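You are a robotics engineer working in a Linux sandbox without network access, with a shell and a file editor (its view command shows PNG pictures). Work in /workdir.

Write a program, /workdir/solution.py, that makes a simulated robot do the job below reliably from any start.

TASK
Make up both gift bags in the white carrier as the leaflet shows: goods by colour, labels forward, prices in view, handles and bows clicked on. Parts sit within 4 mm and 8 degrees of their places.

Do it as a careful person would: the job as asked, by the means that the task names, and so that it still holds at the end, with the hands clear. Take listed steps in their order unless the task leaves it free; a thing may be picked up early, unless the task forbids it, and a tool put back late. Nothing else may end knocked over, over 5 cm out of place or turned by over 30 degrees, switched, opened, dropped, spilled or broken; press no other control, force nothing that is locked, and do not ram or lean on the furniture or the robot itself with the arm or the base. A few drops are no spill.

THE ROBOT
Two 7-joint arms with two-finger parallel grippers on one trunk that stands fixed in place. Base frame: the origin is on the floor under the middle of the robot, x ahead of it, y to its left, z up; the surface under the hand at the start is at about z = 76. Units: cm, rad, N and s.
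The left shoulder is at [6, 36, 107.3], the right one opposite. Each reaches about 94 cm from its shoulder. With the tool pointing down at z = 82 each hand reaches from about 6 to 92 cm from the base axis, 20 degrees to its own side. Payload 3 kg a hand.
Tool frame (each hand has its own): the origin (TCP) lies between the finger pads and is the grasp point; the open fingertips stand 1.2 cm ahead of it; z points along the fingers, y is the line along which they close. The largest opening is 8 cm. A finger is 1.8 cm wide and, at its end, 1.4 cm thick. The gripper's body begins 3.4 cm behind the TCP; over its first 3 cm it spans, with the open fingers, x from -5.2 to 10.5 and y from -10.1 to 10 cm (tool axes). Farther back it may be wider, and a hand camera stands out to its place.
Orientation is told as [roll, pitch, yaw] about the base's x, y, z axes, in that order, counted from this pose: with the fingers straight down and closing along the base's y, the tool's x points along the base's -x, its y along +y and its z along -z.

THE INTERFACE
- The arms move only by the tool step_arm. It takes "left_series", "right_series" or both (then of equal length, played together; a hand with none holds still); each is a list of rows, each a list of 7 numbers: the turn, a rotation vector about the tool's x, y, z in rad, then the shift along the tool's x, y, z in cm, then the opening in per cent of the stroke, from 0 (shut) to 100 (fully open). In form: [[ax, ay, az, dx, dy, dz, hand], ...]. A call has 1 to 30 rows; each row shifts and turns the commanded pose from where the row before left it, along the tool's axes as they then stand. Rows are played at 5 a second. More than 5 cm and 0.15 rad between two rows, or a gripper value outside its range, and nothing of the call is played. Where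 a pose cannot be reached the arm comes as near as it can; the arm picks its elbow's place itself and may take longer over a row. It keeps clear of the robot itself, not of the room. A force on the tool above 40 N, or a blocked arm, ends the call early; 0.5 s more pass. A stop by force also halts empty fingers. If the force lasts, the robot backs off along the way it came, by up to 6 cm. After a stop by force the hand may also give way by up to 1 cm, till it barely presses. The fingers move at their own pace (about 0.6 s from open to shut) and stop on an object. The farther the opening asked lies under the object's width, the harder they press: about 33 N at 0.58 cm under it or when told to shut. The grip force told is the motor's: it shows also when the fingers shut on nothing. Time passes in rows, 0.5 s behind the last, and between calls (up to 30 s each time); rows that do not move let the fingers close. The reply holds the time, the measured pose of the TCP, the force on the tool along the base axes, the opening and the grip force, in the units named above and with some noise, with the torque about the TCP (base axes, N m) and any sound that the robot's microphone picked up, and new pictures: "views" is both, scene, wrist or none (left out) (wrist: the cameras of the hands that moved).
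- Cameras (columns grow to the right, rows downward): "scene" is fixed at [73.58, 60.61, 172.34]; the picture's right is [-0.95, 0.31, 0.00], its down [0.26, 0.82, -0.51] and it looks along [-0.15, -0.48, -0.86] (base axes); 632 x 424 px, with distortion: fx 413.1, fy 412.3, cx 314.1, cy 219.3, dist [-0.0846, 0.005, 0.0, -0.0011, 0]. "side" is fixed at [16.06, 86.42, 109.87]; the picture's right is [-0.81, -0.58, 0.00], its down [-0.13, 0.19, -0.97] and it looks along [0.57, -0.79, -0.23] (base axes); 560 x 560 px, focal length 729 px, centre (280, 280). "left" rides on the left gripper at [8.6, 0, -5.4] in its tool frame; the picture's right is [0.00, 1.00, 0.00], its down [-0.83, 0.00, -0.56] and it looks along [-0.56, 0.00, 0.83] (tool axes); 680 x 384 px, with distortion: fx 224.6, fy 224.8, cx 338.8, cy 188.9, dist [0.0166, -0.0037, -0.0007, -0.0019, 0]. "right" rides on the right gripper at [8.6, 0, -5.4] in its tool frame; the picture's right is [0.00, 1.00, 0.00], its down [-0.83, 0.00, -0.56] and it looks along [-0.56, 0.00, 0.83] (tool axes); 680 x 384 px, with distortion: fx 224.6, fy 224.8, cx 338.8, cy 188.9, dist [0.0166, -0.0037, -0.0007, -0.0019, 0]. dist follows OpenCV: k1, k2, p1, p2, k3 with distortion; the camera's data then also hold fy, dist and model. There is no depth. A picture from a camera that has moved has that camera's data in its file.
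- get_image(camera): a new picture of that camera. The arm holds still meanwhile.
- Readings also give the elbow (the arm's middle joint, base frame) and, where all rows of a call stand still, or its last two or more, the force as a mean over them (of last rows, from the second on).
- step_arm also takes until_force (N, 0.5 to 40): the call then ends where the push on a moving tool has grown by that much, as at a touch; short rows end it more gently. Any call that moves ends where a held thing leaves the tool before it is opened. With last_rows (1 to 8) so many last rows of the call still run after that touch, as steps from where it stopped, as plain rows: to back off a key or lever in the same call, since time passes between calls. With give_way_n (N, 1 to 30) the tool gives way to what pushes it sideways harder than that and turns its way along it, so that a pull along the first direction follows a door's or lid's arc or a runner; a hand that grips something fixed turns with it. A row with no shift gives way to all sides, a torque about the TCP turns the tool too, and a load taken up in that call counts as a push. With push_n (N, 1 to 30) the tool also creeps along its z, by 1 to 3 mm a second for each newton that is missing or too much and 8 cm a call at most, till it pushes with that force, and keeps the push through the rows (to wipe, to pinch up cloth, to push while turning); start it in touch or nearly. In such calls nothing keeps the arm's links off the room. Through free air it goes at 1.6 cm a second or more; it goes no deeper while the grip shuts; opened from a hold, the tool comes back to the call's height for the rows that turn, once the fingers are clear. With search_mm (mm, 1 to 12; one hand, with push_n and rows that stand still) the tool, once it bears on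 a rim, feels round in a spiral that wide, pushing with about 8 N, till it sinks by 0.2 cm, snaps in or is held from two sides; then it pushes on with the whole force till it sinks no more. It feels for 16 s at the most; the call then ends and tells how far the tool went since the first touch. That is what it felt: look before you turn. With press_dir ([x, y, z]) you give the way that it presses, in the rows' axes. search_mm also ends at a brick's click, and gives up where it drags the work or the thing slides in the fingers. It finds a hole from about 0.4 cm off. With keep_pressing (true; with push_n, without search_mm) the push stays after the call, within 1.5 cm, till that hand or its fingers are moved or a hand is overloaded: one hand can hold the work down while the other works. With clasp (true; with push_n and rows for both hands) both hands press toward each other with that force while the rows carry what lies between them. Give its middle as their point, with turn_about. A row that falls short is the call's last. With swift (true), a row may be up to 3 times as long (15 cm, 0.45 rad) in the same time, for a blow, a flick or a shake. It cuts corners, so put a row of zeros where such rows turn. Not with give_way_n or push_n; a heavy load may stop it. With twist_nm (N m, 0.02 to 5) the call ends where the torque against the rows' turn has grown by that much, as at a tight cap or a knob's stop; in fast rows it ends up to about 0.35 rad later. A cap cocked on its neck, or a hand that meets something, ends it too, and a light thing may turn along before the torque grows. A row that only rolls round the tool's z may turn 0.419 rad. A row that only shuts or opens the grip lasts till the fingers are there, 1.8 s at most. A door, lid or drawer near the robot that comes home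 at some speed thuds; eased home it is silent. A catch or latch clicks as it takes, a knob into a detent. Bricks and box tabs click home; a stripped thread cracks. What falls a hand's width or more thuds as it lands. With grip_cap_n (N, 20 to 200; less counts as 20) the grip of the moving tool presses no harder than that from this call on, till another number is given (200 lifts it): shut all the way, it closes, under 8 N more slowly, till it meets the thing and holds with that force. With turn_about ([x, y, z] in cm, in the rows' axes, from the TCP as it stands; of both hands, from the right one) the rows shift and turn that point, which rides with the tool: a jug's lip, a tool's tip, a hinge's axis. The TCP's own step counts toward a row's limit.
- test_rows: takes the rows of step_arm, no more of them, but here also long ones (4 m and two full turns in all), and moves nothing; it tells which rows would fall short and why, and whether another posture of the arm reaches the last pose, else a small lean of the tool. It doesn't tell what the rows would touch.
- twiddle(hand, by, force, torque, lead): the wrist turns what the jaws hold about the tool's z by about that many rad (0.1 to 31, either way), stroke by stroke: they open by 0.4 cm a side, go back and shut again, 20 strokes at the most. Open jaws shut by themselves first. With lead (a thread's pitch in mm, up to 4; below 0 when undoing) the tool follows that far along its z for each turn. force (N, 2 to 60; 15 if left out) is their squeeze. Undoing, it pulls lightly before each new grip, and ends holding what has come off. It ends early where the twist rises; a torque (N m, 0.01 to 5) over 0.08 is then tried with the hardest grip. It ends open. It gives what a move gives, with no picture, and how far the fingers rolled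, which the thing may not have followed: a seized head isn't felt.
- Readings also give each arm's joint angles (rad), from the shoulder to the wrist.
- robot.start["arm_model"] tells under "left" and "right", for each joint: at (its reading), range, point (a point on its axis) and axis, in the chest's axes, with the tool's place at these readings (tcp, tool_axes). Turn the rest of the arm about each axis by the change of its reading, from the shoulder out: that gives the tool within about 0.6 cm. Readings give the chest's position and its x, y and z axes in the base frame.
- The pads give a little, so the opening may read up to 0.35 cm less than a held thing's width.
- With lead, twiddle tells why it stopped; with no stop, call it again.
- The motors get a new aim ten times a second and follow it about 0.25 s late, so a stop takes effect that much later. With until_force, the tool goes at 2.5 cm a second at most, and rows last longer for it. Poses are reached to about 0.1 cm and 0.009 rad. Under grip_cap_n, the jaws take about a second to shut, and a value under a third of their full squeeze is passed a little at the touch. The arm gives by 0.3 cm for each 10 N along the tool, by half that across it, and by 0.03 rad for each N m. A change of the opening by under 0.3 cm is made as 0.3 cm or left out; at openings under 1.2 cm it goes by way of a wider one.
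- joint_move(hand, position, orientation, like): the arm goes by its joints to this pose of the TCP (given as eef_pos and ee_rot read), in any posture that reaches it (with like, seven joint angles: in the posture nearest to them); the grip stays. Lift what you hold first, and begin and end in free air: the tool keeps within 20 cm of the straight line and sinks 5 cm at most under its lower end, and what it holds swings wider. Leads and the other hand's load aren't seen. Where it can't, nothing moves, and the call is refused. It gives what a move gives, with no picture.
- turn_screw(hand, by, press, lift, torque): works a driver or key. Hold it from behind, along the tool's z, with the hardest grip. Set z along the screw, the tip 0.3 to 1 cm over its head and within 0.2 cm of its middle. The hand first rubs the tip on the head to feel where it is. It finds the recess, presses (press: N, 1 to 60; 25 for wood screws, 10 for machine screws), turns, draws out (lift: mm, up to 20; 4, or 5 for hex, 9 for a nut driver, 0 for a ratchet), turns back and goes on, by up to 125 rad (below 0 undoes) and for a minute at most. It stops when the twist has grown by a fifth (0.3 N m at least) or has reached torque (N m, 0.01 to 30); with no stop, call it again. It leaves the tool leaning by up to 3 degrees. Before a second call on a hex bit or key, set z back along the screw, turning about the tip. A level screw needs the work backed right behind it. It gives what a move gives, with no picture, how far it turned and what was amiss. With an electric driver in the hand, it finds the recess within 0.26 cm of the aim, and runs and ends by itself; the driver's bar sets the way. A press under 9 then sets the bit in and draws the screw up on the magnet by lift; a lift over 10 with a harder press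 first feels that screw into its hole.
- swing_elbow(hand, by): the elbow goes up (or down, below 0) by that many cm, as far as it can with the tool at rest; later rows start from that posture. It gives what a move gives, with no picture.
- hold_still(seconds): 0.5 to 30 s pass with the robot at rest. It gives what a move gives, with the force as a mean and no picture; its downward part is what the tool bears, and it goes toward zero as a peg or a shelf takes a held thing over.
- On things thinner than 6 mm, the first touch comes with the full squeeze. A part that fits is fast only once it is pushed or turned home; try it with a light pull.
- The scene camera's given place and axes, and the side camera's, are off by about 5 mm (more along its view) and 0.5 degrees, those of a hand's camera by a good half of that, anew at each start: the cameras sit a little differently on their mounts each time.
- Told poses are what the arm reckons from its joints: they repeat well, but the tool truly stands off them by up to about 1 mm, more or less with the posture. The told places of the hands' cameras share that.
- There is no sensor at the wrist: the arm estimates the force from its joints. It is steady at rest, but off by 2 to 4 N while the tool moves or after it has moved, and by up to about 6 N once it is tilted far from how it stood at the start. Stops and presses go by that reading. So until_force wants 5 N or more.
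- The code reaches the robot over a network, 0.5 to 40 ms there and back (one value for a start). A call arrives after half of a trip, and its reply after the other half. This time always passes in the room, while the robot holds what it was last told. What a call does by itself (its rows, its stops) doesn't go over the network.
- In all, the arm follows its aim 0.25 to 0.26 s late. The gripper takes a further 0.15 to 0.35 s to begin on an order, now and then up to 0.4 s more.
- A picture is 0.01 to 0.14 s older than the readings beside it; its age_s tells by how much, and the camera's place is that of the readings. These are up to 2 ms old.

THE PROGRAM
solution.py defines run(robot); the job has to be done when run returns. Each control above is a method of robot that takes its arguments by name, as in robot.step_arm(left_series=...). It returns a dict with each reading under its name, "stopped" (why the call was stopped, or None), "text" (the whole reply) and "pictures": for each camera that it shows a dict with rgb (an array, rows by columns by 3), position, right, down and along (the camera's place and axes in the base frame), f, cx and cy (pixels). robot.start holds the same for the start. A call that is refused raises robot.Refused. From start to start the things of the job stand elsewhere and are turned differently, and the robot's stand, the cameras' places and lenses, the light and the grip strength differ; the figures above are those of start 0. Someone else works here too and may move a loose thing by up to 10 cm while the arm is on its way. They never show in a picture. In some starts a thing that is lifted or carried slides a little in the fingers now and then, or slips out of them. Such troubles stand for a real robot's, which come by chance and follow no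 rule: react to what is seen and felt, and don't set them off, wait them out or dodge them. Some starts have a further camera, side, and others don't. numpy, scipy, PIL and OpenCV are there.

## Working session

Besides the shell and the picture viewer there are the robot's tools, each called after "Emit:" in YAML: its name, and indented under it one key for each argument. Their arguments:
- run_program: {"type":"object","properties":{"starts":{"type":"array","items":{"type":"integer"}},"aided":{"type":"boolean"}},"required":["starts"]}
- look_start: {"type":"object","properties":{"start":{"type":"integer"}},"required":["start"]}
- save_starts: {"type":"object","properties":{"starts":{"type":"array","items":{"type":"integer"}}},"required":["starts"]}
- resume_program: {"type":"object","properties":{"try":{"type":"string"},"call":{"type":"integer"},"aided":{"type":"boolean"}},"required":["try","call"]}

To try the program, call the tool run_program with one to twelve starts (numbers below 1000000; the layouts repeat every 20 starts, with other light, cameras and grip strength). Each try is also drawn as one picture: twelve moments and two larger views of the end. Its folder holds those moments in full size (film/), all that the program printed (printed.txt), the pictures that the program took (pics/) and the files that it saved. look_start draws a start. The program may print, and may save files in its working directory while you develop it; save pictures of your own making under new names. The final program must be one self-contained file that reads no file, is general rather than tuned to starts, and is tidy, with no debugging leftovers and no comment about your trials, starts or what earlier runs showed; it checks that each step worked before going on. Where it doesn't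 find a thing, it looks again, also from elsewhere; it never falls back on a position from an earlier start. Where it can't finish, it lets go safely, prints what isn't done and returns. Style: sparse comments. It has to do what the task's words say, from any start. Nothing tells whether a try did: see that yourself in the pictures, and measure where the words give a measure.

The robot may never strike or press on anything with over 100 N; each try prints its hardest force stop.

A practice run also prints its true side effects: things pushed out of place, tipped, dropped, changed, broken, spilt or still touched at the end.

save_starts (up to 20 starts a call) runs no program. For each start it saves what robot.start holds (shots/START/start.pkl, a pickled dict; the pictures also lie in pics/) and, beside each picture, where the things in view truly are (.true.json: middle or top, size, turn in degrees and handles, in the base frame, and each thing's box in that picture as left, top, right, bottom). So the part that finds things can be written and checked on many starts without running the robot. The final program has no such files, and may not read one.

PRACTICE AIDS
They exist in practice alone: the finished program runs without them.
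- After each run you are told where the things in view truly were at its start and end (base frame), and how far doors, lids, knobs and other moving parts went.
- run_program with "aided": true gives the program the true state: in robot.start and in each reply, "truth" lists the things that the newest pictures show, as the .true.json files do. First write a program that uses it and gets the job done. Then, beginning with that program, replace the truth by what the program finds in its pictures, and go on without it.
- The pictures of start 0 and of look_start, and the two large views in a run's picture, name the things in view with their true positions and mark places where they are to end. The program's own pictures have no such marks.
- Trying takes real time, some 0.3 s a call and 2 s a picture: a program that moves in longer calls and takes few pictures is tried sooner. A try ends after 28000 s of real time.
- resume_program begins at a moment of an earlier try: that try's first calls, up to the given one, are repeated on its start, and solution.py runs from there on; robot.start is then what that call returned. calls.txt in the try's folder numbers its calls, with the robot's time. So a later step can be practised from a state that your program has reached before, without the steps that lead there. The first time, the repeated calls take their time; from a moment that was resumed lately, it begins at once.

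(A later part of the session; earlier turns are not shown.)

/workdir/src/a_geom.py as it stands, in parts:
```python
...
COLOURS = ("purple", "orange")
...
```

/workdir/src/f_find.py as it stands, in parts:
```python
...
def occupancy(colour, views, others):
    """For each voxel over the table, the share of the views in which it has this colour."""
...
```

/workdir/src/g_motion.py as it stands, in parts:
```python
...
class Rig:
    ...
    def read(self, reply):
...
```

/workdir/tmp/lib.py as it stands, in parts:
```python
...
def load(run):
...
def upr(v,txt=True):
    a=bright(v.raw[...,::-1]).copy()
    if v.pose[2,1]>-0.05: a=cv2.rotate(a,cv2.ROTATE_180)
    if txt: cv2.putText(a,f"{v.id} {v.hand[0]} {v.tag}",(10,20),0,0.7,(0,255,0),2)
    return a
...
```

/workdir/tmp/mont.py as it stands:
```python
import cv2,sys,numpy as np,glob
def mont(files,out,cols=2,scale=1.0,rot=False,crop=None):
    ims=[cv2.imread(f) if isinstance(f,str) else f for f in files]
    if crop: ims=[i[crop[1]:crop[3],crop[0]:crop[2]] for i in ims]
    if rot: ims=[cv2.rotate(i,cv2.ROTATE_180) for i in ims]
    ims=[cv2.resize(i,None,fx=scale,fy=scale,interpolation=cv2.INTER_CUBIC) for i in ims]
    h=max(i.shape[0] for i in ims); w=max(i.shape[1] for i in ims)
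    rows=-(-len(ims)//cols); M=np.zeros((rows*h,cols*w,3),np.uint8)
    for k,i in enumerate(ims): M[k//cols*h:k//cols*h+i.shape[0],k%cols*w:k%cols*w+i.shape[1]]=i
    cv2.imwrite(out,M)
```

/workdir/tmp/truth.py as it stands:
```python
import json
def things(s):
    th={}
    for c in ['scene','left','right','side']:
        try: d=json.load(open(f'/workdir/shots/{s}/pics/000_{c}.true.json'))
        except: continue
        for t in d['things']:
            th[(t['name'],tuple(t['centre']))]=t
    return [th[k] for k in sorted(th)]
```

```bash
cd /workdir && cat src/e_calib.py src/f_find.py src/g_motion.py
```

```text
# ---------------------------------------------------------------- calibrating a hand camera on the scene itself

def features(view):
    grey = cv2.createCLAHE(2, (6, 4)).apply(cv2.cvtColor(view.raw, cv2.COLOR_RGB2GRAY))
    keys, marks = cv2.SIFT_create(1200, contrastThreshold=0.02, enable_precise_upscale=True).detectAndCompute(grey, None)
    if len(keys) < 10:
        return np.zeros((0, 3)), np.zeros((0, 128))
    rays = view.rays(np.array([k.pt for k in keys]))
    free = view.shows(apply(view.pose, 60 * rays), grow=0.3)
    return rays[free], np.sqrt(marks / marks.sum(1, keepdims=True))[free]


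def skew(A, B, a, b):
    """By how many pixels paired rays of two cameras miss each other."""
    a, b = np.einsum("nij,nj->ni", A[:, :3, :3], a), np.einsum("nij,nj->ni", B[:, :3, :3], b)
    base = unit(B[:, :3, 3] - A[:, :3, 3])
    across, other = np.cross(base, a), np.cross(base, b)
    return 224 * (across * b).sum(1) / np.sqrt((across ** 2).sum(1) + (other ** 2).sum(1) + 1e-6)


def calibrate(arms, views):
    """Finds how the cameras sit on the hands, and their white, from views of the resting scene."""
    found, told = [features(v) for v in views], np.array([v.told for v in views])
    which, pairs = np.array([int(v.lens is arms[1].lens) for v in views]), []
    for i, j in itertools.combinations(range(len(views)), 2):
        if min(len(found[i][0]), len(found[j][0])) < 10 or apart(told[i], told[j])[0] < 2:
            continue
        alike = found[i][1] @ found[j][1].T
        best, gaps = alike.argmax(1), np.sqrt(np.maximum(2 - 2 * np.partition(alike, -2, 1)[:, -2:], 0))
        sure = np.nonzero((gaps[:, 1] < 0.8 * gaps[:, 0]) & (alike.argmax(0)[best] == np.arange(len(best))))[0]
        a, b = found[i][0][sure], found[j][0][best[sure]]
        near = np.abs(skew(told[[i] * len(a)], told[[j] * len(a)], a, b)) < 8
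        if near.sum() >= 8 and near.mean() > 0.4:
            pairs.append(np.c_[np.tile((i, j), (near.sum(), 1)), a[near], b[near]])
    pairs = np.vstack(pairs)
    first, second, spread = pairs[:, 0].astype(int), pairs[:, 1].astype(int), np.tile([0.3] * 3 + [0.005] * 3, 2)

    def misses(x):
        cameras = told @ np.array([twist(x[:6]), twist(x[6:])])[which]
        return np.r_[skew(cameras[first], cameras[second], pairs[:, 2:5], pairs[:, 5:]), 0.3 * x / spread]

    x = np.zeros(12)
    for scale in (2, 0.4):
        x = least_squares(misses, x, loss="cauchy", f_scale=scale, x_scale=spread).x
    cloth = np.array([(a, b, TABLE) for a in range(60, 90) for b in range(-50, 50, 2)], float)
    for arm, fix in zip(arms, x.reshape(2, 6)):
        arm.lens.fix = twist(fix)
        colours = np.vstack([sample(v.raw, v.project(cloth)[None])[0][v.shows(cloth)] for v in views if v.lens is arm.lens])
        level = colours.min(1)
        arm.lens.white = np.median(colours[level >= np.percentile(level, 65)], 0).astype(np.float32)


# ---------------------------------------------------------------- finding things anywhere on the table

AREA = np.array([(46, -64, TABLE + 0.2), (100, 64, TABLE + 21)])
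VOXEL = 0.4
UPRIGHT, TUMBLED = (1, 1, 0.4, 0.3, 0.3, 10), (1, 1, 0.6, 10, 10, 10)


def on_plane(view, image, origin, across, down, size):
    """The picture laid out on a grid of points, with zero for those that the camera can't see."""
    H = view.K @ inv(view.pose)[:3] @ np.array([(*across, 0), (*down, 0), (*origin, 1)]).T
    laid = cv2.warpPerspective(image, H, size, flags=cv2.INTER_LINEAR | cv2.WARP_INVERSE_MAP)
    if H[2, 2] + min(0, H[2, 0] * size[0]) + min(0, H[2, 1] * size[1]) < 0:
        laid[H[2, 0] * np.arange(size[0]) + H[2, 1] * np.arange(size[1])[:, None] + H[2, 2] < 0] = 0
    return laid


def best_views(thing, pose, views, count=8):
    """The views that show most of a thing."""
    points = apply(pose, thing.shape.corners[::max(1, len(thing.shape.corners) // 12)])
    worth = np.array([v.shows(points).mean() / apart(v.pose, frame(points.mean(0)))[0] for v in views])
    return [views[i] for i in np.argsort(-worth)[:count] if worth[i] > 0]


def refined(thing, pose, views, others, spread, reach=10):
    """The belief that a guessed pose leads to."""
    trial = Thing(thing.kind, thing.colour, pose)
    belief = Belief(trial, frame(trial.middle), spread)
    near = [t for t in others if np.linalg.norm(t.middle - trial.middle) < t.shape.radius + 22]
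    views = best_views(thing, pose, views)
    if views:
        fit([belief], views, near, reach)
    return belief


def spaced(poses, scores, count, far, wide=180):
    """The best poses that differ from each other."""
    kept = []
    for i in np.argsort(-scores)[:400]:
        if all(d > far or a > wide for d, a in (apart(poses(i), T) for T in kept)):
            kept.append(poses(i))
            if len(kept) == count:
                break
    return kept


def find_printed(kind, views, others, level, yaws, step):
    """Beliefs, best first, about upright things whose flat print faces the robot."""
    own = SHAPES[kind].prints[0]
    small = cv2.resize(own.image, None, fx=0.5, fy=0.5, interpolation=cv2.INTER_AREA)
    m, span = own.MARGIN, int(62 / own.step / 2)
    corner = own.points[m:m + 2, m:m + 2].mean((0, 1))
    across, down = 2 * (own.points[m, m + 1] - own.points[m, m]), 2 * (own.points[m + 1, m] - own.points[m, m])
    size = small.shape[1] + 2 * span, small.shape[0] + 2
    frames = [upright(x, 0, level, yaw - 90) for yaw in yaws for x in np.arange(50, 98, step)]
    scores = np.zeros((len(frames), 2 * span + 1))
    for view in views:
        image = cv2.GaussianBlur(view.pale, (0, 0), 1)
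        for score, T in zip(scores, frames):
            if apply(inv(T), view.pose[:3, 3])[1] < corner[1] - 4:
                laid = on_plane(view, image, apply(T, corner - span * across - down), T[:3, :3] @ across, T[:3, :3] @ down, size)
                score += np.maximum(cv2.matchTemplate(laid, small, cv2.TM_CCOEFF_NORMED).max(0), 0) ** 4
    guesses = spaced(lambda i: frames[i // scores.shape[1]] @ frame((i % scores.shape[1] - span) * across), scores.ravel(), 4, 2.5)
    beliefs = [refined(Thing(kind), T, views, others, (1, 1, 0.1, 0.3, 3 if kind == "flag" else 0.3, 6)) for T in guesses]
    for belief in beliefs:
        belief.score = sum(own.likeness(belief.pose, v) for v in views) / np.linalg.norm(stripes(own.image, 11))
    return sorted(beliefs, key=lambda b: -b.score)


def covered(view, bodies):
    mask = np.zeros(view.size[::-1], np.uint8)
    mask[-26:] = 1
    for shape, T in bodies:
        for solid in shape.solids:
            corners = apply(T, solid.corners)
            if solid.look != CLEAR and apply(inv(view.pose), corners)[:, 2].min() > 0.5:
                cv2.fillConvexPoly(mask, cv2.convexHull(view.project(corners).round().astype(np.int32)), 1)
    return cv2.dilate(mask, np.ones((5, 5)))


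def occupancy(colour, views, others):
    """For each voxel over the table, the share of the views in which it has this colour."""
    nx, ny, nz = ((AREA[1] - AREA[0]) / VOXEL).astype(int)
    sums = np.zeros((nz, nx, ny, 2), np.float32)
    for view in views:
        rgb = view.rgb
        own, rival = (cv2.dilate(tint(rgb, c), np.ones((2, 2))) for c in sorted(COLOURS, key=colour.__ne__))
        free = 1 - covered(view, [*view.screens, *((t.shape, t.pose) for t in others if t.colour)])
        image = np.dstack([own * free, (1 - 0.7 * rival) * free]).astype(np.float32)
        for k in range(nz):
            sums[k] += on_plane(view, image, AREA[0] + k * VOXEL * EZ, VOXEL * EY, VOXEL * EX, (ny, nx))
    return np.moveaxis(sums[..., 0] / (sums[..., 1] + 0.6), 0, -1)


@lru_cache(None)
def rests(kind):
    """The ways a part can stand or lie: its frames over a support, about a point that is solid colour."""
    tilts = {"tote": [], "bow": [turn(EY, roll) @ turn(EX, tilt) @ turn(EZ, face)
                                 for roll in (-20, 0, 20) for tilt in (60, 82, 104) for face in (0, 180)]}.get(kind, [turn(EX, 90)])
    yaws = range(0, 360, {"tote": 8, "handle": 6}.get(kind, 15))
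    frames = []
    for tilt in [np.eye(4)] + tilts:
        lowest = apply(tilt, SHAPES[kind].corners)[:, 2].min()
        frames += [turn(EZ, yaw) @ shift(0, 0, -lowest) @ tilt for yaw in yaws]
    return np.array(frames)


@lru_cache(None)
def probes(kind):
    """Points that must have the part's colour, the first being its anchor, and points round it that should not."""
    shape, random = SHAPES[kind], np.random.default_rng(0)
    tinted = Shape([s for s in shape.solids if s.look == TINT])
    points = random.uniform(shape.low - 2, shape.high + 2, (30000, 3))
    gap = tinted.gap(points)
    anchor = {"handle": (0, 0, 16.1), "tote": (0, -2, 3)}.get(kind, (0, 0, 4.5))
    return np.vstack([anchor, points[gap < -0.1][:90]]), points[(gap > 0.7) & (gap < 1.5)][:120]


def find_tinted(thing, views, others):
    """The most likely belief about a coloured part, wherever it stands or lies."""
    volume = occupancy(thing.colour, views, others)
    for other in others:
        if other.colour or other.kind == "leaflet":
            cells = np.argwhere(volume > 0.15)
            inside = other.shape.gap(apply(inv(other.pose), AREA[0] + VOXEL * cells)) < 0.3
            volume[tuple(cells[inside].T)] = 0
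    core, shell = probes(thing.kind)
    pad, frames, scores, places = 50, rests(thing.kind), [], []
    wide = np.pad(volume, pad)
    strides = np.array(wide.strides) // wide.itemsize
    for T in frames:
        anchor = apply(T, core[0])
        offsets = [np.round((apply(T, p) - anchor) / VOXEL).astype(int) @ strides for p in (core, shell)]
        levels = np.unique(np.round((anchor[2] - 0.2 + np.array([0, 0.8] + [-0.4, 0.4, 1.3] * (thing.kind == "bow"))) / VOXEL)).astype(int)
        cells = np.argwhere(volume[..., levels] > 0.4 * volume[..., levels].max() + 0.05)
        cells[:, 2] = levels[cells[:, 2]]
        cells = cells[::len(cells) // 1500 + 1]
        at = (cells + pad) @ strides
        score = wide.ravel()[at[:, None] + offsets[0]].mean(1) - wide.ravel()[at[:, None] + offsets[1]].mean(1)
        for i in np.argsort(-score)[:40]:
            scores.append(score[i])
            places.append(moved(T, AREA[0] + VOXEL * cells[i] - anchor))
    guesses = spaced(places.__getitem__, np.array(scores), 10 if thing.kind == "bow" else 5, 2, 30)
    beliefs = [refined(thing, T, views, others, spread_for(thing, T)) for T in guesses]
    return max(beliefs, key=lambda b: b.score, default=None)


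def standing(pose):
    return pose[2, 2] > 0.98


def spread_for(thing, pose):
    return UPRIGHT if standing(pose) and thing.kind != "bow" else TUMBLED


def greenness(rgb):
    r, g, b = np.moveaxis(np.log(np.maximum(rgb, 0) + 0.03), -1, 0)
    return ramp(g - r, 0.03, 0.15) * ramp(g - b, 0.1, 0.3)


def face_evidence(thing, pose, views, bodies):
    """How well the views bear out which way a part faces."""
    if thing.kind == "pouf":
        leaf = apply(pose, LEAF)
        return sum(greenness(sample(v.rgb, v.project(leaf)[None])[0]) @ v.shows(leaf, bodies) for v in views) / 2
    return sum(p.likeness(pose, v, bodies) for v in views for p in thing.prints)


def orient(thing, views, others):
    """Turns a bottle or pouf about its own axis to where its label or leaf shows; tells whether one did."""
    views, bodies = best_views(thing, thing.pose, views, 6), [(t.shape, t.pose) for t in others if t.colour]
    if thing.kind == "pouf":
        turns = [turn(EZ, a) @ shift(0, 0, 4.5) @ turn(EY, b) @ shift(0, 0, -4.5) for a in (0, 180)
                 for b in ((0,) if standing(thing.pose) else (0, 180))]
    else:
        turns = [turn(EZ, a) for a in range(0, 360, 6)]
    evidence = np.array([face_evidence(thing, thing.pose @ T, views, bodies) for T in turns])
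    if evidence.max() > 1.5:
        thing.pose = thing.pose @ turns[evidence.argmax()]
    return evidence.max()


# ---------------------------------------------------------------- moving the arms

class Trouble(Exception):
    """A step did not go as meant."""


class Arm:
    def __init__(self, name):
        self.name, self.side, self.lens = name, 1 if name == "left" else -1, Lens()
        self.home = upright(40, 44 * self.side, 112, 0) @ DOWN
        self.opening = 8.0
        self.aim = self.pose = self.joints = self.width = self.force = self.other = None
        self.load = self.grip = None

    def bodies(self):
        return [(fingers(round(self.width, 1)), self.pose), (PALM, self.pose)]


def links(hand, q):
    """Tool frames, and the centres of balls that fill the arm behind the hand."""
    T, points, axes = chain(hand, q)
    elbow, wrist, across = points[:, 3], points[:, 5], axes[:, 5]
    balls = [wrist + t * (elbow - wrist) + s * 6 * (1 - t) * across for t in (0, 0.2, 0.4) for s in (-1, 0, 1)]
    balls += [wrist + t * (elbow - wrist) for t in (0.6, 0.8, 1)] + [(wrist + T[:, :3, 3] - 20.7 * T[:, :3, 2]) / 2]
    return T, np.stack(balls, 1)


def strain(q):
    """How awkward postures are: near a joint's end, or with the forearm rolled far."""
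    near = np.clip(0.5 - np.minimum(q - JOINT_LOW, JOINT_HIGH - q), 0, None)
    return 10 * (near ** 2).sum(-1) + 0.25 * q[..., 4] ** 2 + 0.3 * q[..., 2] ** 2


class Space:
    """All that one arm has to keep clear of, as points."""
    BALL = 6.5

    def __init__(self, things, arm, other=None):
        """The other arm is given as its tool frame, posture and opening."""
        self.arm, clouds = arm, [apply(t.pose, t.shape.skin) for t in things]
        self.balls = None
        if other:
            clouds += [apply(other[0], shape.skin) for shape in (PALM, fingers(round(other[2], 1)))]
            self.balls = links(arm.other.name, other[1][None])[1][0]
        self.points = np.vstack(clouds)
        self.tree = cKDTree(self.points)

    def near(self, T, shape):
        return self.points[self.tree.query_ball_point(apply(T, shape.middle), shape.radius + 2, return_sorted=False)]

    def room(self, T, shape):
        """The clearance of a body, up to 3 cm."""
        room = min(shape.clearance(T, self.near(T, shape)), apply(T, shape.corners)[:, 2].min() - TABLE)
        if self.balls is not None:
            room = min(room, shape.clearance(T, self.balls, self.BALL + 4) - self.BALL - 1)
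        return room

    def arm_room(self, q):
        balls = links(self.arm.name, q)[1]
        room = np.minimum(self.tree.query(balls, distance_upper_bound=self.BALL + 5)[0], balls[..., 2] - TABLE)
        if self.balls is not None:
            room = np.minimum(room, np.linalg.norm(balls[:, :, None] - self.balls, axis=3).min(2) - self.BALL - 3)
        return room.min(1) - self.BALL

    def hand_room(self, T, opening, load=None):
        room = min(self.room(T, PALM), self.room(T, fingers(round(opening, 1))))
        return min(room, self.room(T @ load[1], load[0])) if load else room


def pace(frames):
    """The running count of rows that a chain of frames needs."""
    far = np.linalg.norm(np.diff(frames[:, :3, 3], axis=0), axis=1) / 4.0
    wide = np.linalg.norm(rotvec(frames[:-1, :3, :3].transpose(0, 2, 1) @ frames[1:, :3, :3]), axis=1) / 0.125
    return np.r_[0, np.cumsum(np.maximum(far, wide) + 1e-6)]


def eased(rows):
    """Fractions of the way for a move of so many rows, with a gentle start and end."""
    steps = np.ones(int(rows) + 2)
    steps[[0, -1]] = 0.5
    return np.cumsum(steps) / steps.sum()


def between(A, B, fractions):
    turning = rotvec(inv(A) @ B)
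    return [frame(A[:3, 3] + f * (B[:3, 3] - A[:3, 3]), A[:3, :3] @ spin(f * turning)) for f in fractions]


def route(arm, goal, posture, space):
    """Tool frames to the goal along straight legs in joint space that touch nothing, or None."""
    lifts = np.array([(0, 0, 0), (0, 0, 6), (0, 0, 14), (-10, 0, 5), (-12, 0, 14), (-22, 8 * arm.side, 22), (0, 0, 24)])
    outs, ins = (solve_arm(arm.name, np.array([moved(T, by) for by in (*lifts, -9 * T[:3, 2])]), np.tile(q, (8, 1)), 15)[0]
                 for T, q in ((arm.aim, arm.joints), (goal, posture)))
    outs[0], ins[0] = arm.joints, posture
    home = postures(arm.name, [arm.home])[0][0]
    ways = [(arm.joints, a, *via, b, posture) for a in outs for b in ins for via in ((), (home,))]
    load = arm.load and (arm.load.shape, arm.grip)
    opening = max(arm.opening, arm.width)
    ends = [(T[:3, 3], min(space.hand_room(T, opening, load), space.arm_room(q[None])[0]))
            for T, q in ((arm.aim, arm.joints), (goal, posture))]
    legs = {}

    def leg(a, b):
        key = a.tobytes() + b.tobytes()
        if key not in legs:
            fine = np.linspace(0, 1, 40)
            rows = pace(chain(arm.name, a + fine[:, None] * (b - a))[0])
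            q = a + np.interp(np.linspace(0, rows[-1], int(2 * rows[-1]) + 2), rows, fine)[:, None] * (b - a)
            frames = chain(arm.name, q)[0]
            need = np.min([np.full(len(q), 2.0)] + [room - 0.15 + 0.2 * np.linalg.norm(frames[:, :3, 3] - p, axis=1)
                                                    for p, room in ends], 0)
            free = (space.arm_room(q) >= need).all() and all(
                space.hand_room(frames[i], opening, load) >= need[i] for i in np.argsort(np.arange(len(q)) % 4))
            at = np.interp(eased(rows[-1]) * rows[-1], rows, fine)
            legs[key] = list(chain(arm.name, a + at[:, None] * (b - a))[0]) if free else None
        return legs[key]

    weight = np.array([2.5, 2.5, 1, 2, 0.7, 1, 0.7])
    for way in sorted(ways, key=lambda w: np.linalg.norm(np.diff(w, axis=0) * weight, axis=1).sum()):
        pairs = [(a, b) for a, b in zip(way, way[1:]) if np.abs(a - b).max() > 1e-6]
        if all(leg(a, b) for a, b in pairs):
            return [T for a, b in pairs for T in leg(a, b)][:-1] + [goal]
    return None


class Rig:
    """The two arms, their cameras, and the things known to be about them."""

    def __init__(self, robot):
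        self.robot, self.things, self.fences, self.views = robot, [], [], []
        self.left, self.right = self.arms = [Arm(h) for h in HANDS]
        self.left.other, self.right.other = self.right, self.left
        self.read(robot.start)
        for arm in self.arms:
            arm.aim = arm.pose

    def read(self, reply):
        self.reply = reply
        for arm in self.arms:
            R = Rotation.from_euler("xyz", reply[arm.name + "_ee_rot"]).as_matrix() @ DOWN[:3, :3]
            arm.pose, arm.joints = frame(reply[arm.name + "_eef_pos"], R), np.array(reply[arm.name + "_joint angles"])
            arm.width, arm.force = reply[arm.name + "_grip_width"], np.array(reply[arm.name + "_ft_force"])
            if arm.load:
                arm.load.pose = arm.pose @ arm.grip

    def known(self, *but):
        return [t for t in self.things if t.pose is not None and t not in but]

    def space(self, arm, *but, alone=False):
        other = None if alone else (arm.other.pose, arm.other.joints, arm.other.width)
        return Space(self.known(arm.load, *but) + self.fences, arm, other)

    def play(self, arm, path, still=0, **options):
        """Leads the tool through these frames; returns why it stopped early, or None."""
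        frames = [arm.aim, *path] + [path[-1] if path else arm.aim] * still
        rows = [[*rotvec(D), *D[:3, 3], arm.opening / 0.08] for D in (inv(A) @ B for A, B in zip(frames, frames[1:]))]
        for i in range(0, len(rows), 30):
            self.read(self.robot.step_arm(**{arm.name + "_series": np.array(rows[i:i + 30]).tolist()}, **options))
            arm.aim = frames[min(i + 30, len(rows))]
            far, wide = apart(arm.pose, arm.aim)
            if self.reply["stopped"] or far > 1.5 or wide > 5:
                arm.aim = arm.pose
                return self.reply["stopped"] or "the pose was not reached"
        return None

    def slide(self, arm, goal, speed=10.0, **options):
        """A straight move at so many cm a second."""
        far, wide = apart(arm.aim, goal)
        return self.play(arm, between(arm.aim, goal, eased(max(5 * far / speed, wide / 6))), **options)

    def must(self, stop):
        if stop:
            raise Trouble(stop)

    def travel(self, arm, goal, posture=None, still=2):
        """Moves round all that is known; sends the other hand home if that opens the way."""
        if apart(arm.aim, goal) < (0.01, 0.1):
            return
        if posture is None:
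            posture = postures(arm.name, [goal])[0][0]
        path = route(arm, goal, posture, self.space(arm))
        if path is None and apart(arm.other.aim, arm.other.home)[0] > 1 and goal is not arm.home:
            self.park(arm.other)
            path = route(arm, goal, posture, self.space(arm))
        if path is None:
            raise Trouble(f"no free way for the {arm.name} hand")
        self.must(self.play(arm, path, still))

    def park(self, arm):
        self.travel(arm, arm.home, still=0)
        easy = postures(arm.name, [arm.home])[0][0]
        if np.abs(arm.joints - easy).max() > 0.7 and not arm.load:
            self.read(self.robot.joint_move(hand=arm.name, position=arm.home[:3, 3].tolist(),
                                            orientation=[0, 0, 0], like=easy.tolist()))
            arm.aim = arm.pose

    def set_jaws(self, arm, opening, **options):
        arm.opening = float(np.clip(opening, 0, 8))
        return self.play(arm, [], 2, **options)

    def shoot(self, arm):
        picture = self.robot.get_image(camera=arm.name)["pictures"][arm.name]
        self.views.append(View(picture, arm.lens, arm.bodies()[:1] + arm.other.bodies()))
        return self.views[-1]


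def facing(eye, target, roll=0.0, raised=0.0):
    """The tool frame whose camera looks from the eye to the target, seen so many degrees clear of the fingers."""
    along = unit(np.subtract(target, eye))
    right = unit(np.cross(EZ, along))
    return frame(eye, np.array([right, np.cross(along, right), along]).T) @ turn(EZ, roll) @ turn(EX, -raised) @ inv(CAMERA)
```

```bash
cd /workdir && cat src/h_plan.py src/i_look.py src/x_dev.py src/e5.py src/e6.py; echo ------; cat tmp/lib.py tmp/det.py tmp/fake.py build.sh
```

```text
# ---------------------------------------------------------------- ways to hold each part

class Grasps:
    """Tool frames in a part's frame, with the width held, the opening to come with, and which serve to seat it."""

    def __init__(self, kind, rows):
        shape = SHAPES[kind]
        rows = [row for row in rows if fingers(row[2]).clearance(row[0], shape.skin) > 0.1
                and PALM.clearance(row[0], shape.skin) > 0.15]
        self.frames, self.width, self.opening, self.cost, self.seats = (np.array(column) for column in zip(*rows))


def pinches(centre, closing, approach, tilts, width, opening, cost=0.0, seats=True, back=0.0):
    """Both ways round, and tilted about the line along which the fingers close."""
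    rows = []
    for tilt, side in itertools.product(tilts, (1, -1)):
        y, z = side * unit(closing), spin(unit(closing) * np.radians(tilt)) @ unit(approach)
        T = frame(np.array(centre) - back * z, np.array([np.cross(y, z), y, z]).T)
        rows.append((T, width, opening, cost + (tilt / 50) ** 2, seats))
    return rows


def fan(limit, step=15):
    return np.arange(-limit, limit + 1, step)


def bottle_pinches(height, width):
    return [row for a in range(0, 180, 15) for row in
            pinches((0, 0, height), turn(EZ, a)[:3, 0], -EZ, fan(60), width, width + 2.2)]


@lru_cache(None)
def grasps(kind):
    rows = []
    if kind == "tote":
        for s in (-1, 1):
            for y in (-2.2, 2.2):
                rows += pinches((s * 6.3, y, 8.6), EX, -EZ, fan(45), 0.3, 2.2, 0.2)
            rows += pinches((0, s * 5.2, 8.6), EY, -EZ, fan(45), 0.3, 2.2)
    elif kind == "flag":
        rows += pinches((0, 0, 8), EX, -EZ, fan(60), 4.2, 6.0, back=0.2)
        rows += pinches((0, 0, 8), EY, -EZ, fan(90), 0.2, 2.0, back=0.5)
        rows += pinches((0, 0, 3.8), EY, EZ, fan(90, 30)[[0, 1, 5, 6]], 0.2, 2.0, seats=False)
    elif kind == "pouf":
        rows += pinches((0, 0, 6.9), EY, -EZ, fan(45), 3.4, 5.2, back=0.9)
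    elif kind == "gel":
        rows += bottle_pinches(15.4, 3.64)
    elif kind == "mist":
        rows += bottle_pinches(17.5, 3.1)
    elif kind == "handle":
        for a in fan(45):
            R = turn(EX, a)[:3, :3]
            rows += pinches((0, 0, 16.1), R @ EY, R @ -EZ, fan(45), 0.6, 2.4, (a / 50) ** 2)
        for s in (-1, 1):
            for a in fan(45):
                R = turn(EZ, a)[:3, :3]
                rows += pinches((s * 7.1, 0, 9), R @ EY, R @ (-s * EX), fan(30), 0.6, 2.4, 0.5 + (a / 50) ** 2, False)
            rows += pinches((s * 5.78, 0, 14.78), EY, (-s, 0, -1), fan(45), 0.6, 2.4, 0.2, False)
    elif kind == "bow":
        rows += pinches((0, 0, 4.6), EY, -EZ, fan(75), 3.3, 5.4, back=0.9)
        for back in (0, 0.5, 1.0):
            for s in (-1, 1):
                rows += pinches((0, 0, 0.15), EX, (0, s, 0.58), fan(30), 1.8, 3.2, 0.3 + back, False, back)
    return Grasps(kind, rows)


def holds(part, pose, chosen, space_of, rise):
    """For each arm and grasp, the cost of holding the part at this pose and lifting it; infinite if it can't be."""
    table = grasps(part.kind)
    cost = np.full((2, len(table.cost)), np.inf)
    for k, hand in enumerate(HANDS):
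        index = np.nonzero(chosen[k])[0]
        tools = pose @ table.frames[index]
        near = (np.linalg.norm(tools[:, :3, 3] - 20.7 * tools[:, :3, 2] - SHOULDER[hand], axis=1) < 81) & (tools[:, 2, 2] < 0.3)
        if not near.any():
            continue
        index, tools, space = index[near], tools[near], space_of[k]
        q, ok = postures(hand, tools)
        worst, room = strain(q), space.arm_room(q)
        for others in (shift(0, 0, rise) @ tools, tools @ shift(0, 0, -STANDOFF)):
            p, also = solve_arm(hand, others, q, 12)
            ok, worst, room = ok & also, np.maximum(worst, strain(p)), np.minimum(room, space.arm_room(p))
        for i, T, awkward in zip(*(column[ok & (room > 0.5)] for column in (index, tools, worst))):
            tips = min(space.room(T @ shift(0, 0, -d), fingers(table.opening[i])) for d in (0, 2, 4))
            palm = tips > 0.12 and min(space.room(U, PALM) for U in (T, T @ shift(0, 0, -3), T @ shift(0, 0, -STANDOFF),
                                                                     moved(T, (0, 0, rise / 2)), moved(T, (0, 0, rise))))
            if palm > 0.5:
                cost[k, i] = table.cost[i] + awkward + 0.15 / tips + 0.8 / palm
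    return cost


STANDOFF = 6.0


# ---------------------------------------------------------------- choosing where to look from

# Eye, target and roll of the left camera's first round of the table; the right one's is its mirror image.
ROUND = [((44, 52, 105), (72, 32, 78), 0), ((62, 46, 113), (70, 36, 76), 0), ((37, 26, 100), (75, 28, 81), 0),
         ((66, 22, 114), (72, 29, 76), 30), ((46, 4, 104), (72, 26, 79), 0), ((62, 8, 112), (71, 8, 76), 0),
         ((43, 16, 103), (70, -6, 78), 0), ((56, 34, 116), (70, 14, 78), -50)]


@lru_cache(None)
def stations(distance):
    """Tool frames round a target at the origin, and the directions of their cameras from it."""
    frames, toward = [], []
    for azimuth, elevation in itertools.product(range(0, 360, 15), (8, 22, 36, 52, 70)):
        way = (turn(EZ, azimuth) @ turn(EY, -elevation))[:3, 0]
        for scale, roll, raised in itertools.product((1, 1.35), (0, 180), (0, 18)):
            frames.append(facing(way * distance * scale, (0, 0, 0), roll, raised))
            toward.append(way * scale)
    return np.array(frames), np.array(toward)


def viewpoint(rig, arm, points, subjects, wish, distance, space):
    """A free tool frame and posture from which the camera sees the points; the wish rates directions to the eye."""
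    frames, toward = stations(distance)
    cost = wish(unit(toward)) + 2 * (np.linalg.norm(toward, axis=1) - 1)
    frames = shift(*points.mean(0)) @ frames
    wrists = frames[:, :3, 3] - 20.7 * frames[:, :3, 2]
    cost[(np.linalg.norm(wrists - SHOULDER[arm.name], axis=1) > 79) | (frames[:, 2, 2] > 0.2)] = np.inf
    index = np.argsort(cost)[:min(260, np.isfinite(cost).sum())]
    if not len(index):
        return None
    q, ok = postures(arm.name, frames[index])
    cost = cost[index] + strain(q) + 0.12 * np.linalg.norm(q - arm.joints, axis=1)
    cost[~ok | (space.arm_room(q) < 2)] = np.inf
    bodies = [(t.shape, t.pose) for t in rig.known(*subjects)] + arm.other.bodies()
    best = (np.inf, None)
    for i in np.argsort(cost):
        T = frames[index[i]]
        if cost[i] >= best[0]:
            break
        if space.hand_room(T, 8) > 1.5:
            eye = T @ CAMERA
            local, hidden = apply(inv(eye), points), np.zeros(len(points), bool)
            for shape, pose in (*bodies, (fingers(8), T)):
                hidden |= shape.hides(pose, eye[:3, 3], points, 0.2)
            hidden |= (np.abs(local[:, :2]) > local[:, 2:] * (1.4, 0.75)).any(1)
            if hidden.mean() < 0.7 and cost[i] + 5 * hidden.mean() < best[0]:
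                best = cost[i] + 5 * hidden.mean(), (T, q[i])
    return best[1]


def toward(direction, weight=3.0):
    return lambda ways: weight * (1 - ways @ unit(direction))


def dots(thing, low=-np.inf, high=np.inf):
    """A few points spread over a thing, between two heights of its own."""
    skin = thing.shape.skin
    skin = skin[(skin[:, 2] >= low) & (skin[:, 2] <= high)]
    return apply(thing.pose, skin[::max(1, len(skin) // 40)])


def clutter(leaflet):
    """The crowded ends of the table, which the leaflet stands among."""
    zones = [((86, 100), (-24, 20), (0, 33)), ((79, 88), (-28, -19), (0, 12)), ((78, 92), (5, 30), (0, 32)),
             ((70, 80), (7, 22), (0, 9)), ((-40, -21), (3, 20), (0, 32))]
    return Thing("clutter", None, leaflet.pose, Shape([box(*zone) for zone in zones], step=2.5))


def survey(rig):
    """The first round of pictures, taken from above and in front of anything that may stand on the table."""
    unknown = [box((49, 110), (-80, 70), (TABLE, 97.5)), box((78, 110), (-80, 70), (TABLE, 109))]
    rig.fences = [Thing("unknown", None, np.eye(4), Shape(unknown, step=2.5))]
    for arm in rig.arms:
        rig.must(rig.slide(arm, moved(arm.aim, (0, 0, max(0, 113 - arm.aim[2, 3]))), 20))
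    rig.park(rig.right)
    for arm in rig.arms:
        mirror = np.array([1, arm.side, 1])
        for eye, target, roll in ROUND:
            rig.travel(arm, facing(eye * mirror, target * mirror, roll * arm.side))
            rig.shoot(arm)
        rig.park(arm)
    calibrate(rig.arms, rig.views)


# ================================================================ development only
import pickle, time, sys, traceback
np.set_printoptions(precision=2, suppress=True, linewidth=200)
NAMES = {'gift tote': 'tote', 'rose pouf': 'pouf', 'shower gel': 'gel', 'body mist': 'mist', 'tote handle': 'handle', 'clip bow': 'bow', 'price flag': 'flag', 'bag carrier': 'carrier'}
def p6(T): return np.r_[T[:3, 3], Rotation.from_matrix(T[:3, :3]).as_euler('xyz', degrees=True)]
def from_truth(ts):
    out = []
    for t in ts:
        k = [v for n, v in NAMES.items() if n in t['name']]
        if not k: continue
        k = k[0]; c = {'purple': 'purple', 'violet': 'purple', 'orange': 'orange', 'citrus': 'orange'}.get(t['name'].split()[0])
        out.append(Thing(k, c, upright(*t['centre'], t['yaw']) @ turn(EX, t['tilt'] if k != 'flag' else -t['tilt']) @ shift(0, 0, -t['size'][2] / 2)))
    return out
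LOG = []
TAG = ['']
def _shoot(self, arm):
    r = self.robot.get_image(camera=arm.name); pic = r['pictures'][arm.name]
    self.views.append(View(pic, arm.lens, arm.bodies()[:1] + arm.other.bodies())); v = self.views[-1]
    v.id = len(LOG); v.truth = r.get('truth')
    LOG.append(dict(tag=TAG[0], hand=arm.name, pic={k: x for k, x in pic.items() if k != 'rgb'}, png=cv2.imencode('.png', pic['rgb'])[1], lens=arm.lens, truth=r.get('truth'), time=self.reply['time'],
                    poses={a.name: a.pose for a in self.arms}, widths={a.name: a.width for a in self.arms}, things=[(t.kind, t.colour, t.pose) for t in self.known()]))
    return v
Rig.shoot = _shoot
def dump():
    pickle.dump([dict(s, lens=(s['lens'].fix, s['lens'].white)) for s in LOG], open('log.pkl', 'wb'))
def say(rig, arm, what):
    e = p6(inv(arm.aim) @ arm.pose)
    print('%6.1f %s %s pos' % (rig.reply['time'], arm.name[0], what), arm.pose[:3, 3], 'err', e, 'F', arm.force, 'w', arm.width, rig.reply['stopped'] or '', [l for l in rig.reply['text'].split('\n') if 'sound' in l.lower() or 'heard' in l.lower()])
SEAT={'flag':shift(4.375,-4.3,4),'pouf':shift(-1.9,-2.5,3),'gel':shift(-2.7,2.7,.3),'mist':shift(3.65,2.7,.3),'handle':shift(0,0,5.5),'bow':shift(0,0,20.8)}
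def survey(rig):
    rig.fences=[Thing('f',None,np.eye(4),Shape([box((52,110),(-80,70),(76,97.5)),box((80,110),(-80,70),(76,109))],step=2.5))]
    for arm in rig.arms:
        rig.must(rig.slide(arm,moved(arm.aim,(0,0,max(0,113-arm.aim[2,3]))),20))
    for arm in rig.arms: rig.park(arm)
    for arm in rig.arms:
        m=np.array([1,arm.side,1])
        for eye,target,roll in ROUND:
            try: rig.travel(arm,facing(eye*m,target*m,roll*arm.side))
            except Trouble as e: print('survey',e); continue
            say(rig,arm,'survey'); TAG[0]='survey'; rig.shoot(arm)
        rig.park(arm)
    calibrate(rig.arms,rig.views)
    for a in rig.arms: print(p6(a.lens.fix),a.lens.white)
def look(rig,arm,th,wish,d=16,pts=None,extra=()):
    r=viewpoint(rig,arm,dots(th) if pts is None else pts,[th,*extra],wish,d,rig.space(arm))
    if r is None: print('no view'); return None
    rig.travel(arm,*r); return rig.shoot(arm)
def run(robot):
    try: go(robot)
    except Exception: traceback.print_exc(file=sys.stdout)
    dump()
def go(robot):
    rig=Rig(robot); survey(rig)
    seen={}
    for v in rig.views:
        for t in v.truth: seen[t['name'],tuple(t['centre'])]=t
    rig.things=from_truth(seen.values()); leaf=Thing('leaflet',None,upright(83.4,20,76,-90)); rig.things.append(leaf); rig.fences=[clutter(leaf)]
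    for f,c in zip(sorted([t for t in rig.things if t.kind=='flag'],key=lambda t:t.pose[0,3]),('orange','purple')): f.name=c+' flag'
    by={t.name:t for t in rig.things}
    by['purple bow'].pose=frame([60.35,-17.036,77.247],spin([-1.156,-0.932,1.055]))@shift(0,0.6,0)
    for n in ('carrier','orange tote','purple tote','orange handle','purple handle'):
        b=Belief(by[n],by[n].pose,[.5,.5,.1,.3,.3,3]); fit([b],rig.views,rig.known(by[n]),6); print(n,p6(inv(by[n].pose)@b.pose),b.score); by[n].pose=b.pose
    L,R=rig.arms
    # label and bow captures: the right hand turns the thing in front of the left camera
    for n in ('purple gel','orange mist','orange gel','purple mist','orange bow'):
        p=by[n]; g=grasps(p.kind); home=p.pose
        A=holds(p,p.pose,[np.zeros(len(g.cost),bool),g.seats],[rig.space(a,p,alone=True) for a in rig.arms],4)
        i=(A[1]+20*g.cost).argmin(); T=p.pose@g.frames[i]; print(n,A[1,i],p6(T))
        R.opening=8; rig.travel(R,T@shift(0,0,-6)); TAG[0]=n+' pre'; rig.shoot(R); rig.set_jaws(R,g.opening[i])
        rig.slide(R,T,5,until_force=7); say(rig,R,'at'); rig.set_jaws(R,0); say(rig,R,'grip')
        R.load,R.grip=p,inv(R.pose)@p.pose; grip=R.grip
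        rig.slide(R,moved(T,(0,0,4)),6)
        z={'gel':92,'mist':90,'bow':101}[p.kind]; mid={'gel':7,'mist':8,'bow':3.5}[p.kind]
        base=heading((DOWN@grip)[:3,0]); first=True
        for yaw in (range(-135,181,45) if p.kind!='bow' else range(-140,161,20)):
            P=upright(46,-6,z,base+yaw); tool=P@inv(grip)
            if not postures('right',[tool])[1][0]: print('skip',yaw); continue
            rig.travel(R,tool)
            if first:
                c=apply(P,(0,0,mid)); d=14 if p.kind!='bow' else 14
                rig.travel(L,facing(c+(0,d,-1 if p.kind!='bow' else -4),c,180,-3 )if p.kind=='bow' and 0 else viewpoint(rig,L,dots(p,0,13),[p],toward((0,1,0),20),d,Space(rig.known(p)+[Thing('f',None,tool,Shape([lathe([(11.5,-3.4),(11.5,-12)],BULK)],step=1.5))],L))[0]); first=False
            TAG[0]=n+' turn'; rig.shoot(L)
        TAG[0]=n+' own'; rig.shoot(R); say(rig,R,'held')
        if p.kind=='bow':
            for tilt in (45,90):
                for yaw in (-60,-20,20,60,100):
                    P=shift(46,-6,z+3.5)@turn(EX,tilt)@turn(EZ,base+yaw)@shift(0,0,-3.5); tool=P@inv(grip)
                    if not postures('right',[tool])[1][0]: print('skip',tilt,yaw); continue
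                    try: rig.travel(R,tool); TAG[0]=n+' tilt'; rig.shoot(L)
                    except Trouble as e: print(e)
        rig.park(L)
        rig.travel(R,moved(T,(0,0,4))); rig.slide(R,moved(T,(0,0,.8)),6); rig.slide(R,moved(T,(0,0,-.3)),2,until_force=6); say(rig,R,'down')
        R.load=None; rig.set_jaws(R,g.opening[i]); rig.slide(R,R.aim@shift(0,0,-6))
    rig.park(R)
    for n in ('purple pouf',):
        for az,el in ((180,20),(225,30),(270,25),(300,40),(135,35),(180,55),(90,60),(0,70)):
            TAG[0]=n; look(rig,L,by[n],toward((turn(EZ,az)@turn(EY,-el))[:3,0],20),13)
    for az,el in ((180,25),(210,25),(235,20)):
        TAG[0]='flag'; look(rig,L,by['orange flag'],toward((turn(EZ,az)@turn(EY,-el))[:3,0],20),11,dots(by['orange flag'],4))
def run(robot):
    TAG[0]='survey'
    try:
        rig=Rig(robot); survey(rig)
        for a in rig.arms: print(p6(a.lens.fix),a.lens.white)
    except Exception: traceback.print_exc(file=sys.stdout)
    dump()
------
import pickle,sys,time,glob,os
sys.path.insert(0,'/workdir/tmp')
from mont import mont
for _f in sorted(glob.glob('/workdir/src/[a-m]_*.py')): exec(compile(open(_f).read(),_f,'exec'))
np.set_printoptions(precision=2,suppress=True,linewidth=170)
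def bright(a,g=0.7): return np.clip((a/255.)**g*255,0,255).astype(np.uint8)
def oldviews(S):
    out=[]
    for s in S:
        L=Lens(); sc=[(fingers(round(s['w'],1)),s['T'])]
        if 'poses' in s:
            o='left' if s['hand']=='right' else 'right'; sc+=[(fingers(round(s['widths'][o],1)),s['poses'][o]),(PALM,s['poses'][o])]
        v=View(s['pic'],L,sc); L.fix=inv(v.told)@s['C']; L.white=np.float32({'left':(195,162,140),'right':(190,176,160)}[s['hand']]); v.tag=s['tag']; out.append(v)
    return out
def overlay(v,items,z=2,others=(),crop=True,size=None,text=''):
    im=cv2.resize(bright(v.raw[...,::-1]),None,fx=z,fy=z,interpolation=cv2.INTER_CUBIC); U=[]
    for k,(sh,T) in enumerate(items):
        P=outline(sh,T,v.pose[:3,3])[0]
        if len(P): P=P[v.shows(P,[b for j,b in enumerate(items) if j!=k]+list(others))]
        for u in (v.project(P)+.5)*z-.5: cv2.circle(im,(int(round(u[0]*8)),int(round(u[1]*8))),6,[(0,255,0),(255,255,0),(0,0,255)][min(k,1)],-1,cv2.LINE_AA,3)
        if k==0: U=v.project(apply(T,sh.corners))*z
    if crop:
        lo,hi=np.clip(U.min(0),0,v.size*z),np.clip(U.max(0),0,v.size*z); c=(lo+hi)/2; r=int(max((hi-lo).max()/2*1.15,40))
        im=cv2.getRectSubPix(im,(2*r,2*r),(float(c[0]),float(c[1])))
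        im=cv2.resize(im,(size or 480,)*2,interpolation=cv2.INTER_AREA if 2*r>(size or 480) else cv2.INTER_CUBIC)
    if v.pose[2,1]>-0.05: im=cv2.rotate(im,cv2.ROTATE_180)
    if text: cv2.putText(im,text,(5,16),0,0.5,(0,0,0),3); cv2.putText(im,text,(5,16),0,0.5,(0,255,255),1)
    return im
def rect(v,T,plane,lim,ppc=40,grid=1,label=''):
    ax,val=plane; u=np.arange(lim[0],lim[1],1/ppc); w=np.arange(lim[3],lim[2],-1/ppc); U,V=np.meshgrid(u,w)
    P=np.stack({'z':[U,V,0*U+val],'y':[U,0*U+val,V],'x':[0*U+val,U,V]}[ax],-1)
    px=v.project(apply(T,P)).astype(np.float32)
    o=bright(cv2.remap(v.raw,px[...,0],px[...,1],cv2.INTER_CUBIC))[...,::-1].copy()
    for a in np.arange(np.ceil(lim[0]),lim[1],grid):
        for b in np.arange(np.ceil(lim[2]),lim[3],grid):
            cv2.drawMarker(o,(int(round((a-lim[0])*ppc)),int(round((lim[3]-b)*ppc))),(0,255,0) if a and b else (255,255,0),cv2.MARKER_CROSS,5,1)
        cv2.putText(o,'%g'%a,(int((a-lim[0])*ppc)-5,12),0,0.4,(255,0,0),1)
    for b in np.arange(np.ceil(lim[2]),lim[3],grid): cv2.putText(o,'%g'%b,(0,int((lim[3]-b)*ppc)+4),0,0.4,(255,0,0),1)
    cv2.putText(o,label+' %s=%g'%plane,(25,30),0,0.55,(0,0,0),2)
    return o
def p6(T): return np.r_[T[:3,3],Rotation.from_matrix(T[:3,:3]).as_euler('xyz',degrees=True)]
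from truth import things as _things
NAMES={'gift tote':'tote','rose pouf':'pouf','shower gel':'gel','body mist':'mist','tote handle':'handle','clip bow':'bow','price flag':'flag','bag carrier':'carrier','bag leaflet':'leaflet'}
def from_truth(ts):
    out=[]
    for t in ts:
        k=[v for n,v in NAMES.items() if n in t['name']]
        if not k: continue
        k=k[0]; c={'purple':'purple','violet':'purple','orange':'orange','citrus':'orange'}.get(t['name'].split()[0])
        if k=='leaflet': continue
        T=upright(*t['centre'],t['yaw'])@turn(EX,t['tilt'] if k!='flag' else -t['tilt'])@shift(0,0,-t['size'][2]/2)
        out.append(Thing(k,c,T))
    return out
OFFS={0:(0,0),1:(0,0),2:(5,5),3:(5,5),4:(0,0),5:(-5,-5),6:(0,10),7:(5,0),8:(5,5),9:(0,0),10:(5,0),11:(0,5),12:(5,5),13:(0,5),14:(5,-10),15:(-5,5),16:(5,-10),17:(0,-5),18:(0,-10),19:(-5,10)}
def load(run):
    run=glob.glob('/workdir/runs/%03d_*'%run)[0] if isinstance(run,int) else run
    V=[]; lenses={}
    for k,s in enumerate(pickle.load(open(run+'/log.pkl','rb'))):
        h=s['hand']; o='left' if h=='right' else 'right'
        if h not in lenses: lenses[h]=Lens(); lenses[h].fix,lenses[h].white=s['lens']
        sc=[(fingers(round(s['widths'][h],1)),s['poses'][h]),(fingers(round(s['widths'][o],1)),s['poses'][o]),(PALM,s['poses'][o])]
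        v=View(dict(s['pic'],rgb=cv2.imdecode(s['png'],1)),lenses[h],sc); v.tag,v.id,v.hand,v.log=s['tag'],k,h,s; del s['png']
        v.things=[Thing(*t) for t in s['things'] if t[0] in SHAPES]; V.append(v)
    return V
def upr(v,txt=True):
    a=bright(v.raw[...,::-1]).copy()
    if v.pose[2,1]>-0.05: a=cv2.rotate(a,cv2.ROTATE_180)
    if txt: cv2.putText(a,f"{v.id} {v.hand[0]} {v.tag}",(10,20),0,0.7,(0,255,0),2)
    return a
def get(v,name): return [t for t in v.things if t.name==name][0]
def truths(V):
    seen={}
    for v in V:
        for t in v.log['truth'] or []: seen[t['name'],tuple(t['centre'])]=t
    return list(seen.values())
exec(open('tmp/lib.py').read())
def one(run,kinds=None):
    V=load(run)[:16]; tr=truths(V); T=from_truth(tr); s=int(run.split('start')[1])%20; txt=[]; known=[]; t00=time.time()
    def rep(th,b,t0,extra=''):
        c=[t for t in T if t.name==th.name] or [Thing('leaflet',None,upright(83.4+OFFS[s][0],20+OFFS[s][1],76,-90))]
        t=min(c,key=lambda t:np.linalg.norm(t.middle-th.middle)); d=np.linalg.norm(t.middle-th.middle); a=apart(t.pose,th.pose)[1]
        if th.kind=='handle': a=min(a,180-a)
        txt.append('%s%s %.2f/%.0f s%.2f%s'%('!!' if d>.4 or a>6 else '',th.name[:1]+'.'+th.kind[:4],d,a,b.score,extra)+(' %.0fs'%(time.time()-t0) if time.time()-t0>4 else ''))
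    for k,lv,yaws,st,n in (('leaflet',76,range(-12,13,6),1.5,1),('carrier',76,range(-16,17,4),.6,1),('flag',76.8,(-8,0,8),.5,2)):
        t0=time.time(); B=find_printed(k,V,known,lv,yaws,st)
        for b in B[:n]: th=Thing(k,None,b.pose); known.append(th); rep(th,b,t0,'(%.2f)'%B[n].score if len(B)>n else '')
    for k in ('tote','gel','pouf','mist','handle','bow'):
        for c in COLOURS:
            t0=time.time(); th=Thing(k,c); b=find_tinted(th,V,known); th.pose=b.pose; e=''
            if k in('gel','mist','pouf'):
                e=' e%.1f'%orient(th,V,known); b=refined(th,th.pose,V,known,spread_for(th,th.pose),6); th.pose=b.pose
            known.append(th); rep(th,b,t0,e)
    pickle.dump([(t.kind,t.colour,t.pose) for t in known],open(f'tmp/det{s}.pkl','wb'))
    print(s,'%.0fs'%(time.time()-t00),' | '.join(txt),flush=True)
for r in sys.argv[1:]: one(r)
# kinematic stand-in for the robot, to shake out errors offline
import pickle,sys,numpy as np
sys.path.insert(0,'/workdir/tmp')
class Fake:
    class Refused(Exception): pass
    def __init__(s,G,start):
        s.G=G; s.start=pickle.load(open(f'/workdir/shots/{start}/start.pkl','rb')); s.r=dict(s.start); s.r['stopped']=None; s.n=0; s.rows=0
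        from truth import things; s.truth=things(start)
        s.T={h:G['frame'](s.r[h+'_eef_pos'],G['Rotation'].from_euler('xyz',s.r[h+'_ee_rot']).as_matrix()@G['DOWN'][:3,:3]) for h in G['HANDS']}
    def put(s,h):
        G=s.G; q,ok=G['solve_arm'](h,s.T[h][None],np.array([s.r[h+'_joint angles']]),8,0.0)
        if not ok[0]: print('  (fake: row short)',h)
        s.r[h+'_joint angles']=q[0]; s.r[h+'_eef_pos']=s.T[h][:3,3]; s.r[h+'_ee_rot']=G['Rotation'].from_matrix(s.T[h][:3,:3]@G['DOWN'][:3,:3].T).as_euler('xyz')
    def step_arm(s,**kw):
        s.n+=1
        for h in s.G['HANDS']:
            for r in kw.get(h+'_series',[]):
                assert np.linalg.norm(r[:3])<=.15 and np.linalg.norm(r[3:6])<=5 and 0<=r[6]<=100,r
                s.T[h]=s.T[h]@s.G['twist'](np.r_[r[3:6],r[:3]]); s.put(h); s.r[h+'_grip_width']=r[6]*.08; s.r['time']+=.2
        s.r['time']+=.5
        return dict(s.r)
    def joint_move(s,hand,position,orientation,like):
        print('  (fake: joint_move)'); s.T[hand]=s.G['frame'](position,s.G['DOWN'][:3,:3]); s.r[hand+'_joint angles']=like; s.put(hand); return dict(s.r)
    def get_image(s,camera):
        p=dict(s.start['pictures'][camera]); C=s.T[camera]@s.G['CAMERA']; p.update(position=C[:3,3],right=C[:3,0],down=C[:3,1],along=C[:3,2])
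        return dict(pictures={camera:p},truth=s.truth)
if __name__=='__main__':
    import os,time; G={}; exec(compile(open('/workdir/solution.py').read(),'/workdir/solution.py','exec'),G); G['calibrate']=lambda *a:None
    os.chdir('/tmp'); f=Fake(G,int(sys.argv[1])); t=time.time(); G['run'](f); print('calls',f.n,'time',f.r['time'],'cpu',time.time()-t)
#!/bin/bash
# build.sh            -> final solution.py ; build.sh dev FILE... -> with dev helpers
cd /workdir
if [ "$1" = dev ]; then shift; cat src/[a-m]_*.py src/x_dev.py "$@" > solution.py; else cat src/[a-m]_*.py > solution.py; fi
python -c "import ast;ast.parse(open('/workdir/solution.py').read())" && wc -l solution.py
```

View /workdir/start0/pics/000_scene.png

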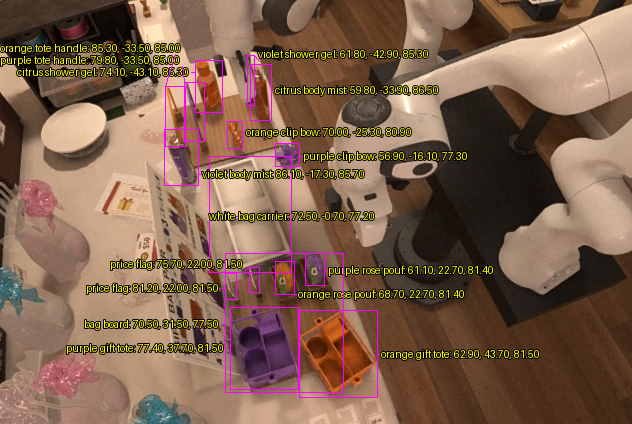

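```bash
cd /workdir && cat > tmp/t3.py <<'E'
exec(open('tmp/lib.py').read())
V=load('runs/008_start22')[:16]
ims=[cv2.resize(upr(v),None,fx=.62,fy=.62,interpolation=cv2.INTER_AREA) for v in V]
cv2.imwrite('tmp/a.png',np.vstack([np.hstack(ims[i:i+4]) for i in range(0,16,4)]))
t=time.time(); out=[]
for c in COLOURS:
    vol=occupancy(c,V,[]); print(vol.shape,time.time()-t, vol.flags['C_CONTIGUOUS'], np.pad(vol,2).flags['C_CONTIGUOUS'],np.pad(vol,2).strides)
    out.append(np.hstack([cv2.resize((vol[::-1,::-1,k]*255).astype(np.uint8),None,fx=1.7,fy=1.7) for k in (3,10,22)]))
cv2.imwrite('tmp/b.png',np.vstack(out))
E
OMP_NUM_THREADS=1 python tmp/t3.py
```

```text
(135, 320, 51) 0.5831947326660156 False True (71280, 220, 4)
(135, 320, 51) 1.174224615097046 False True (71280, 220, 4)
```

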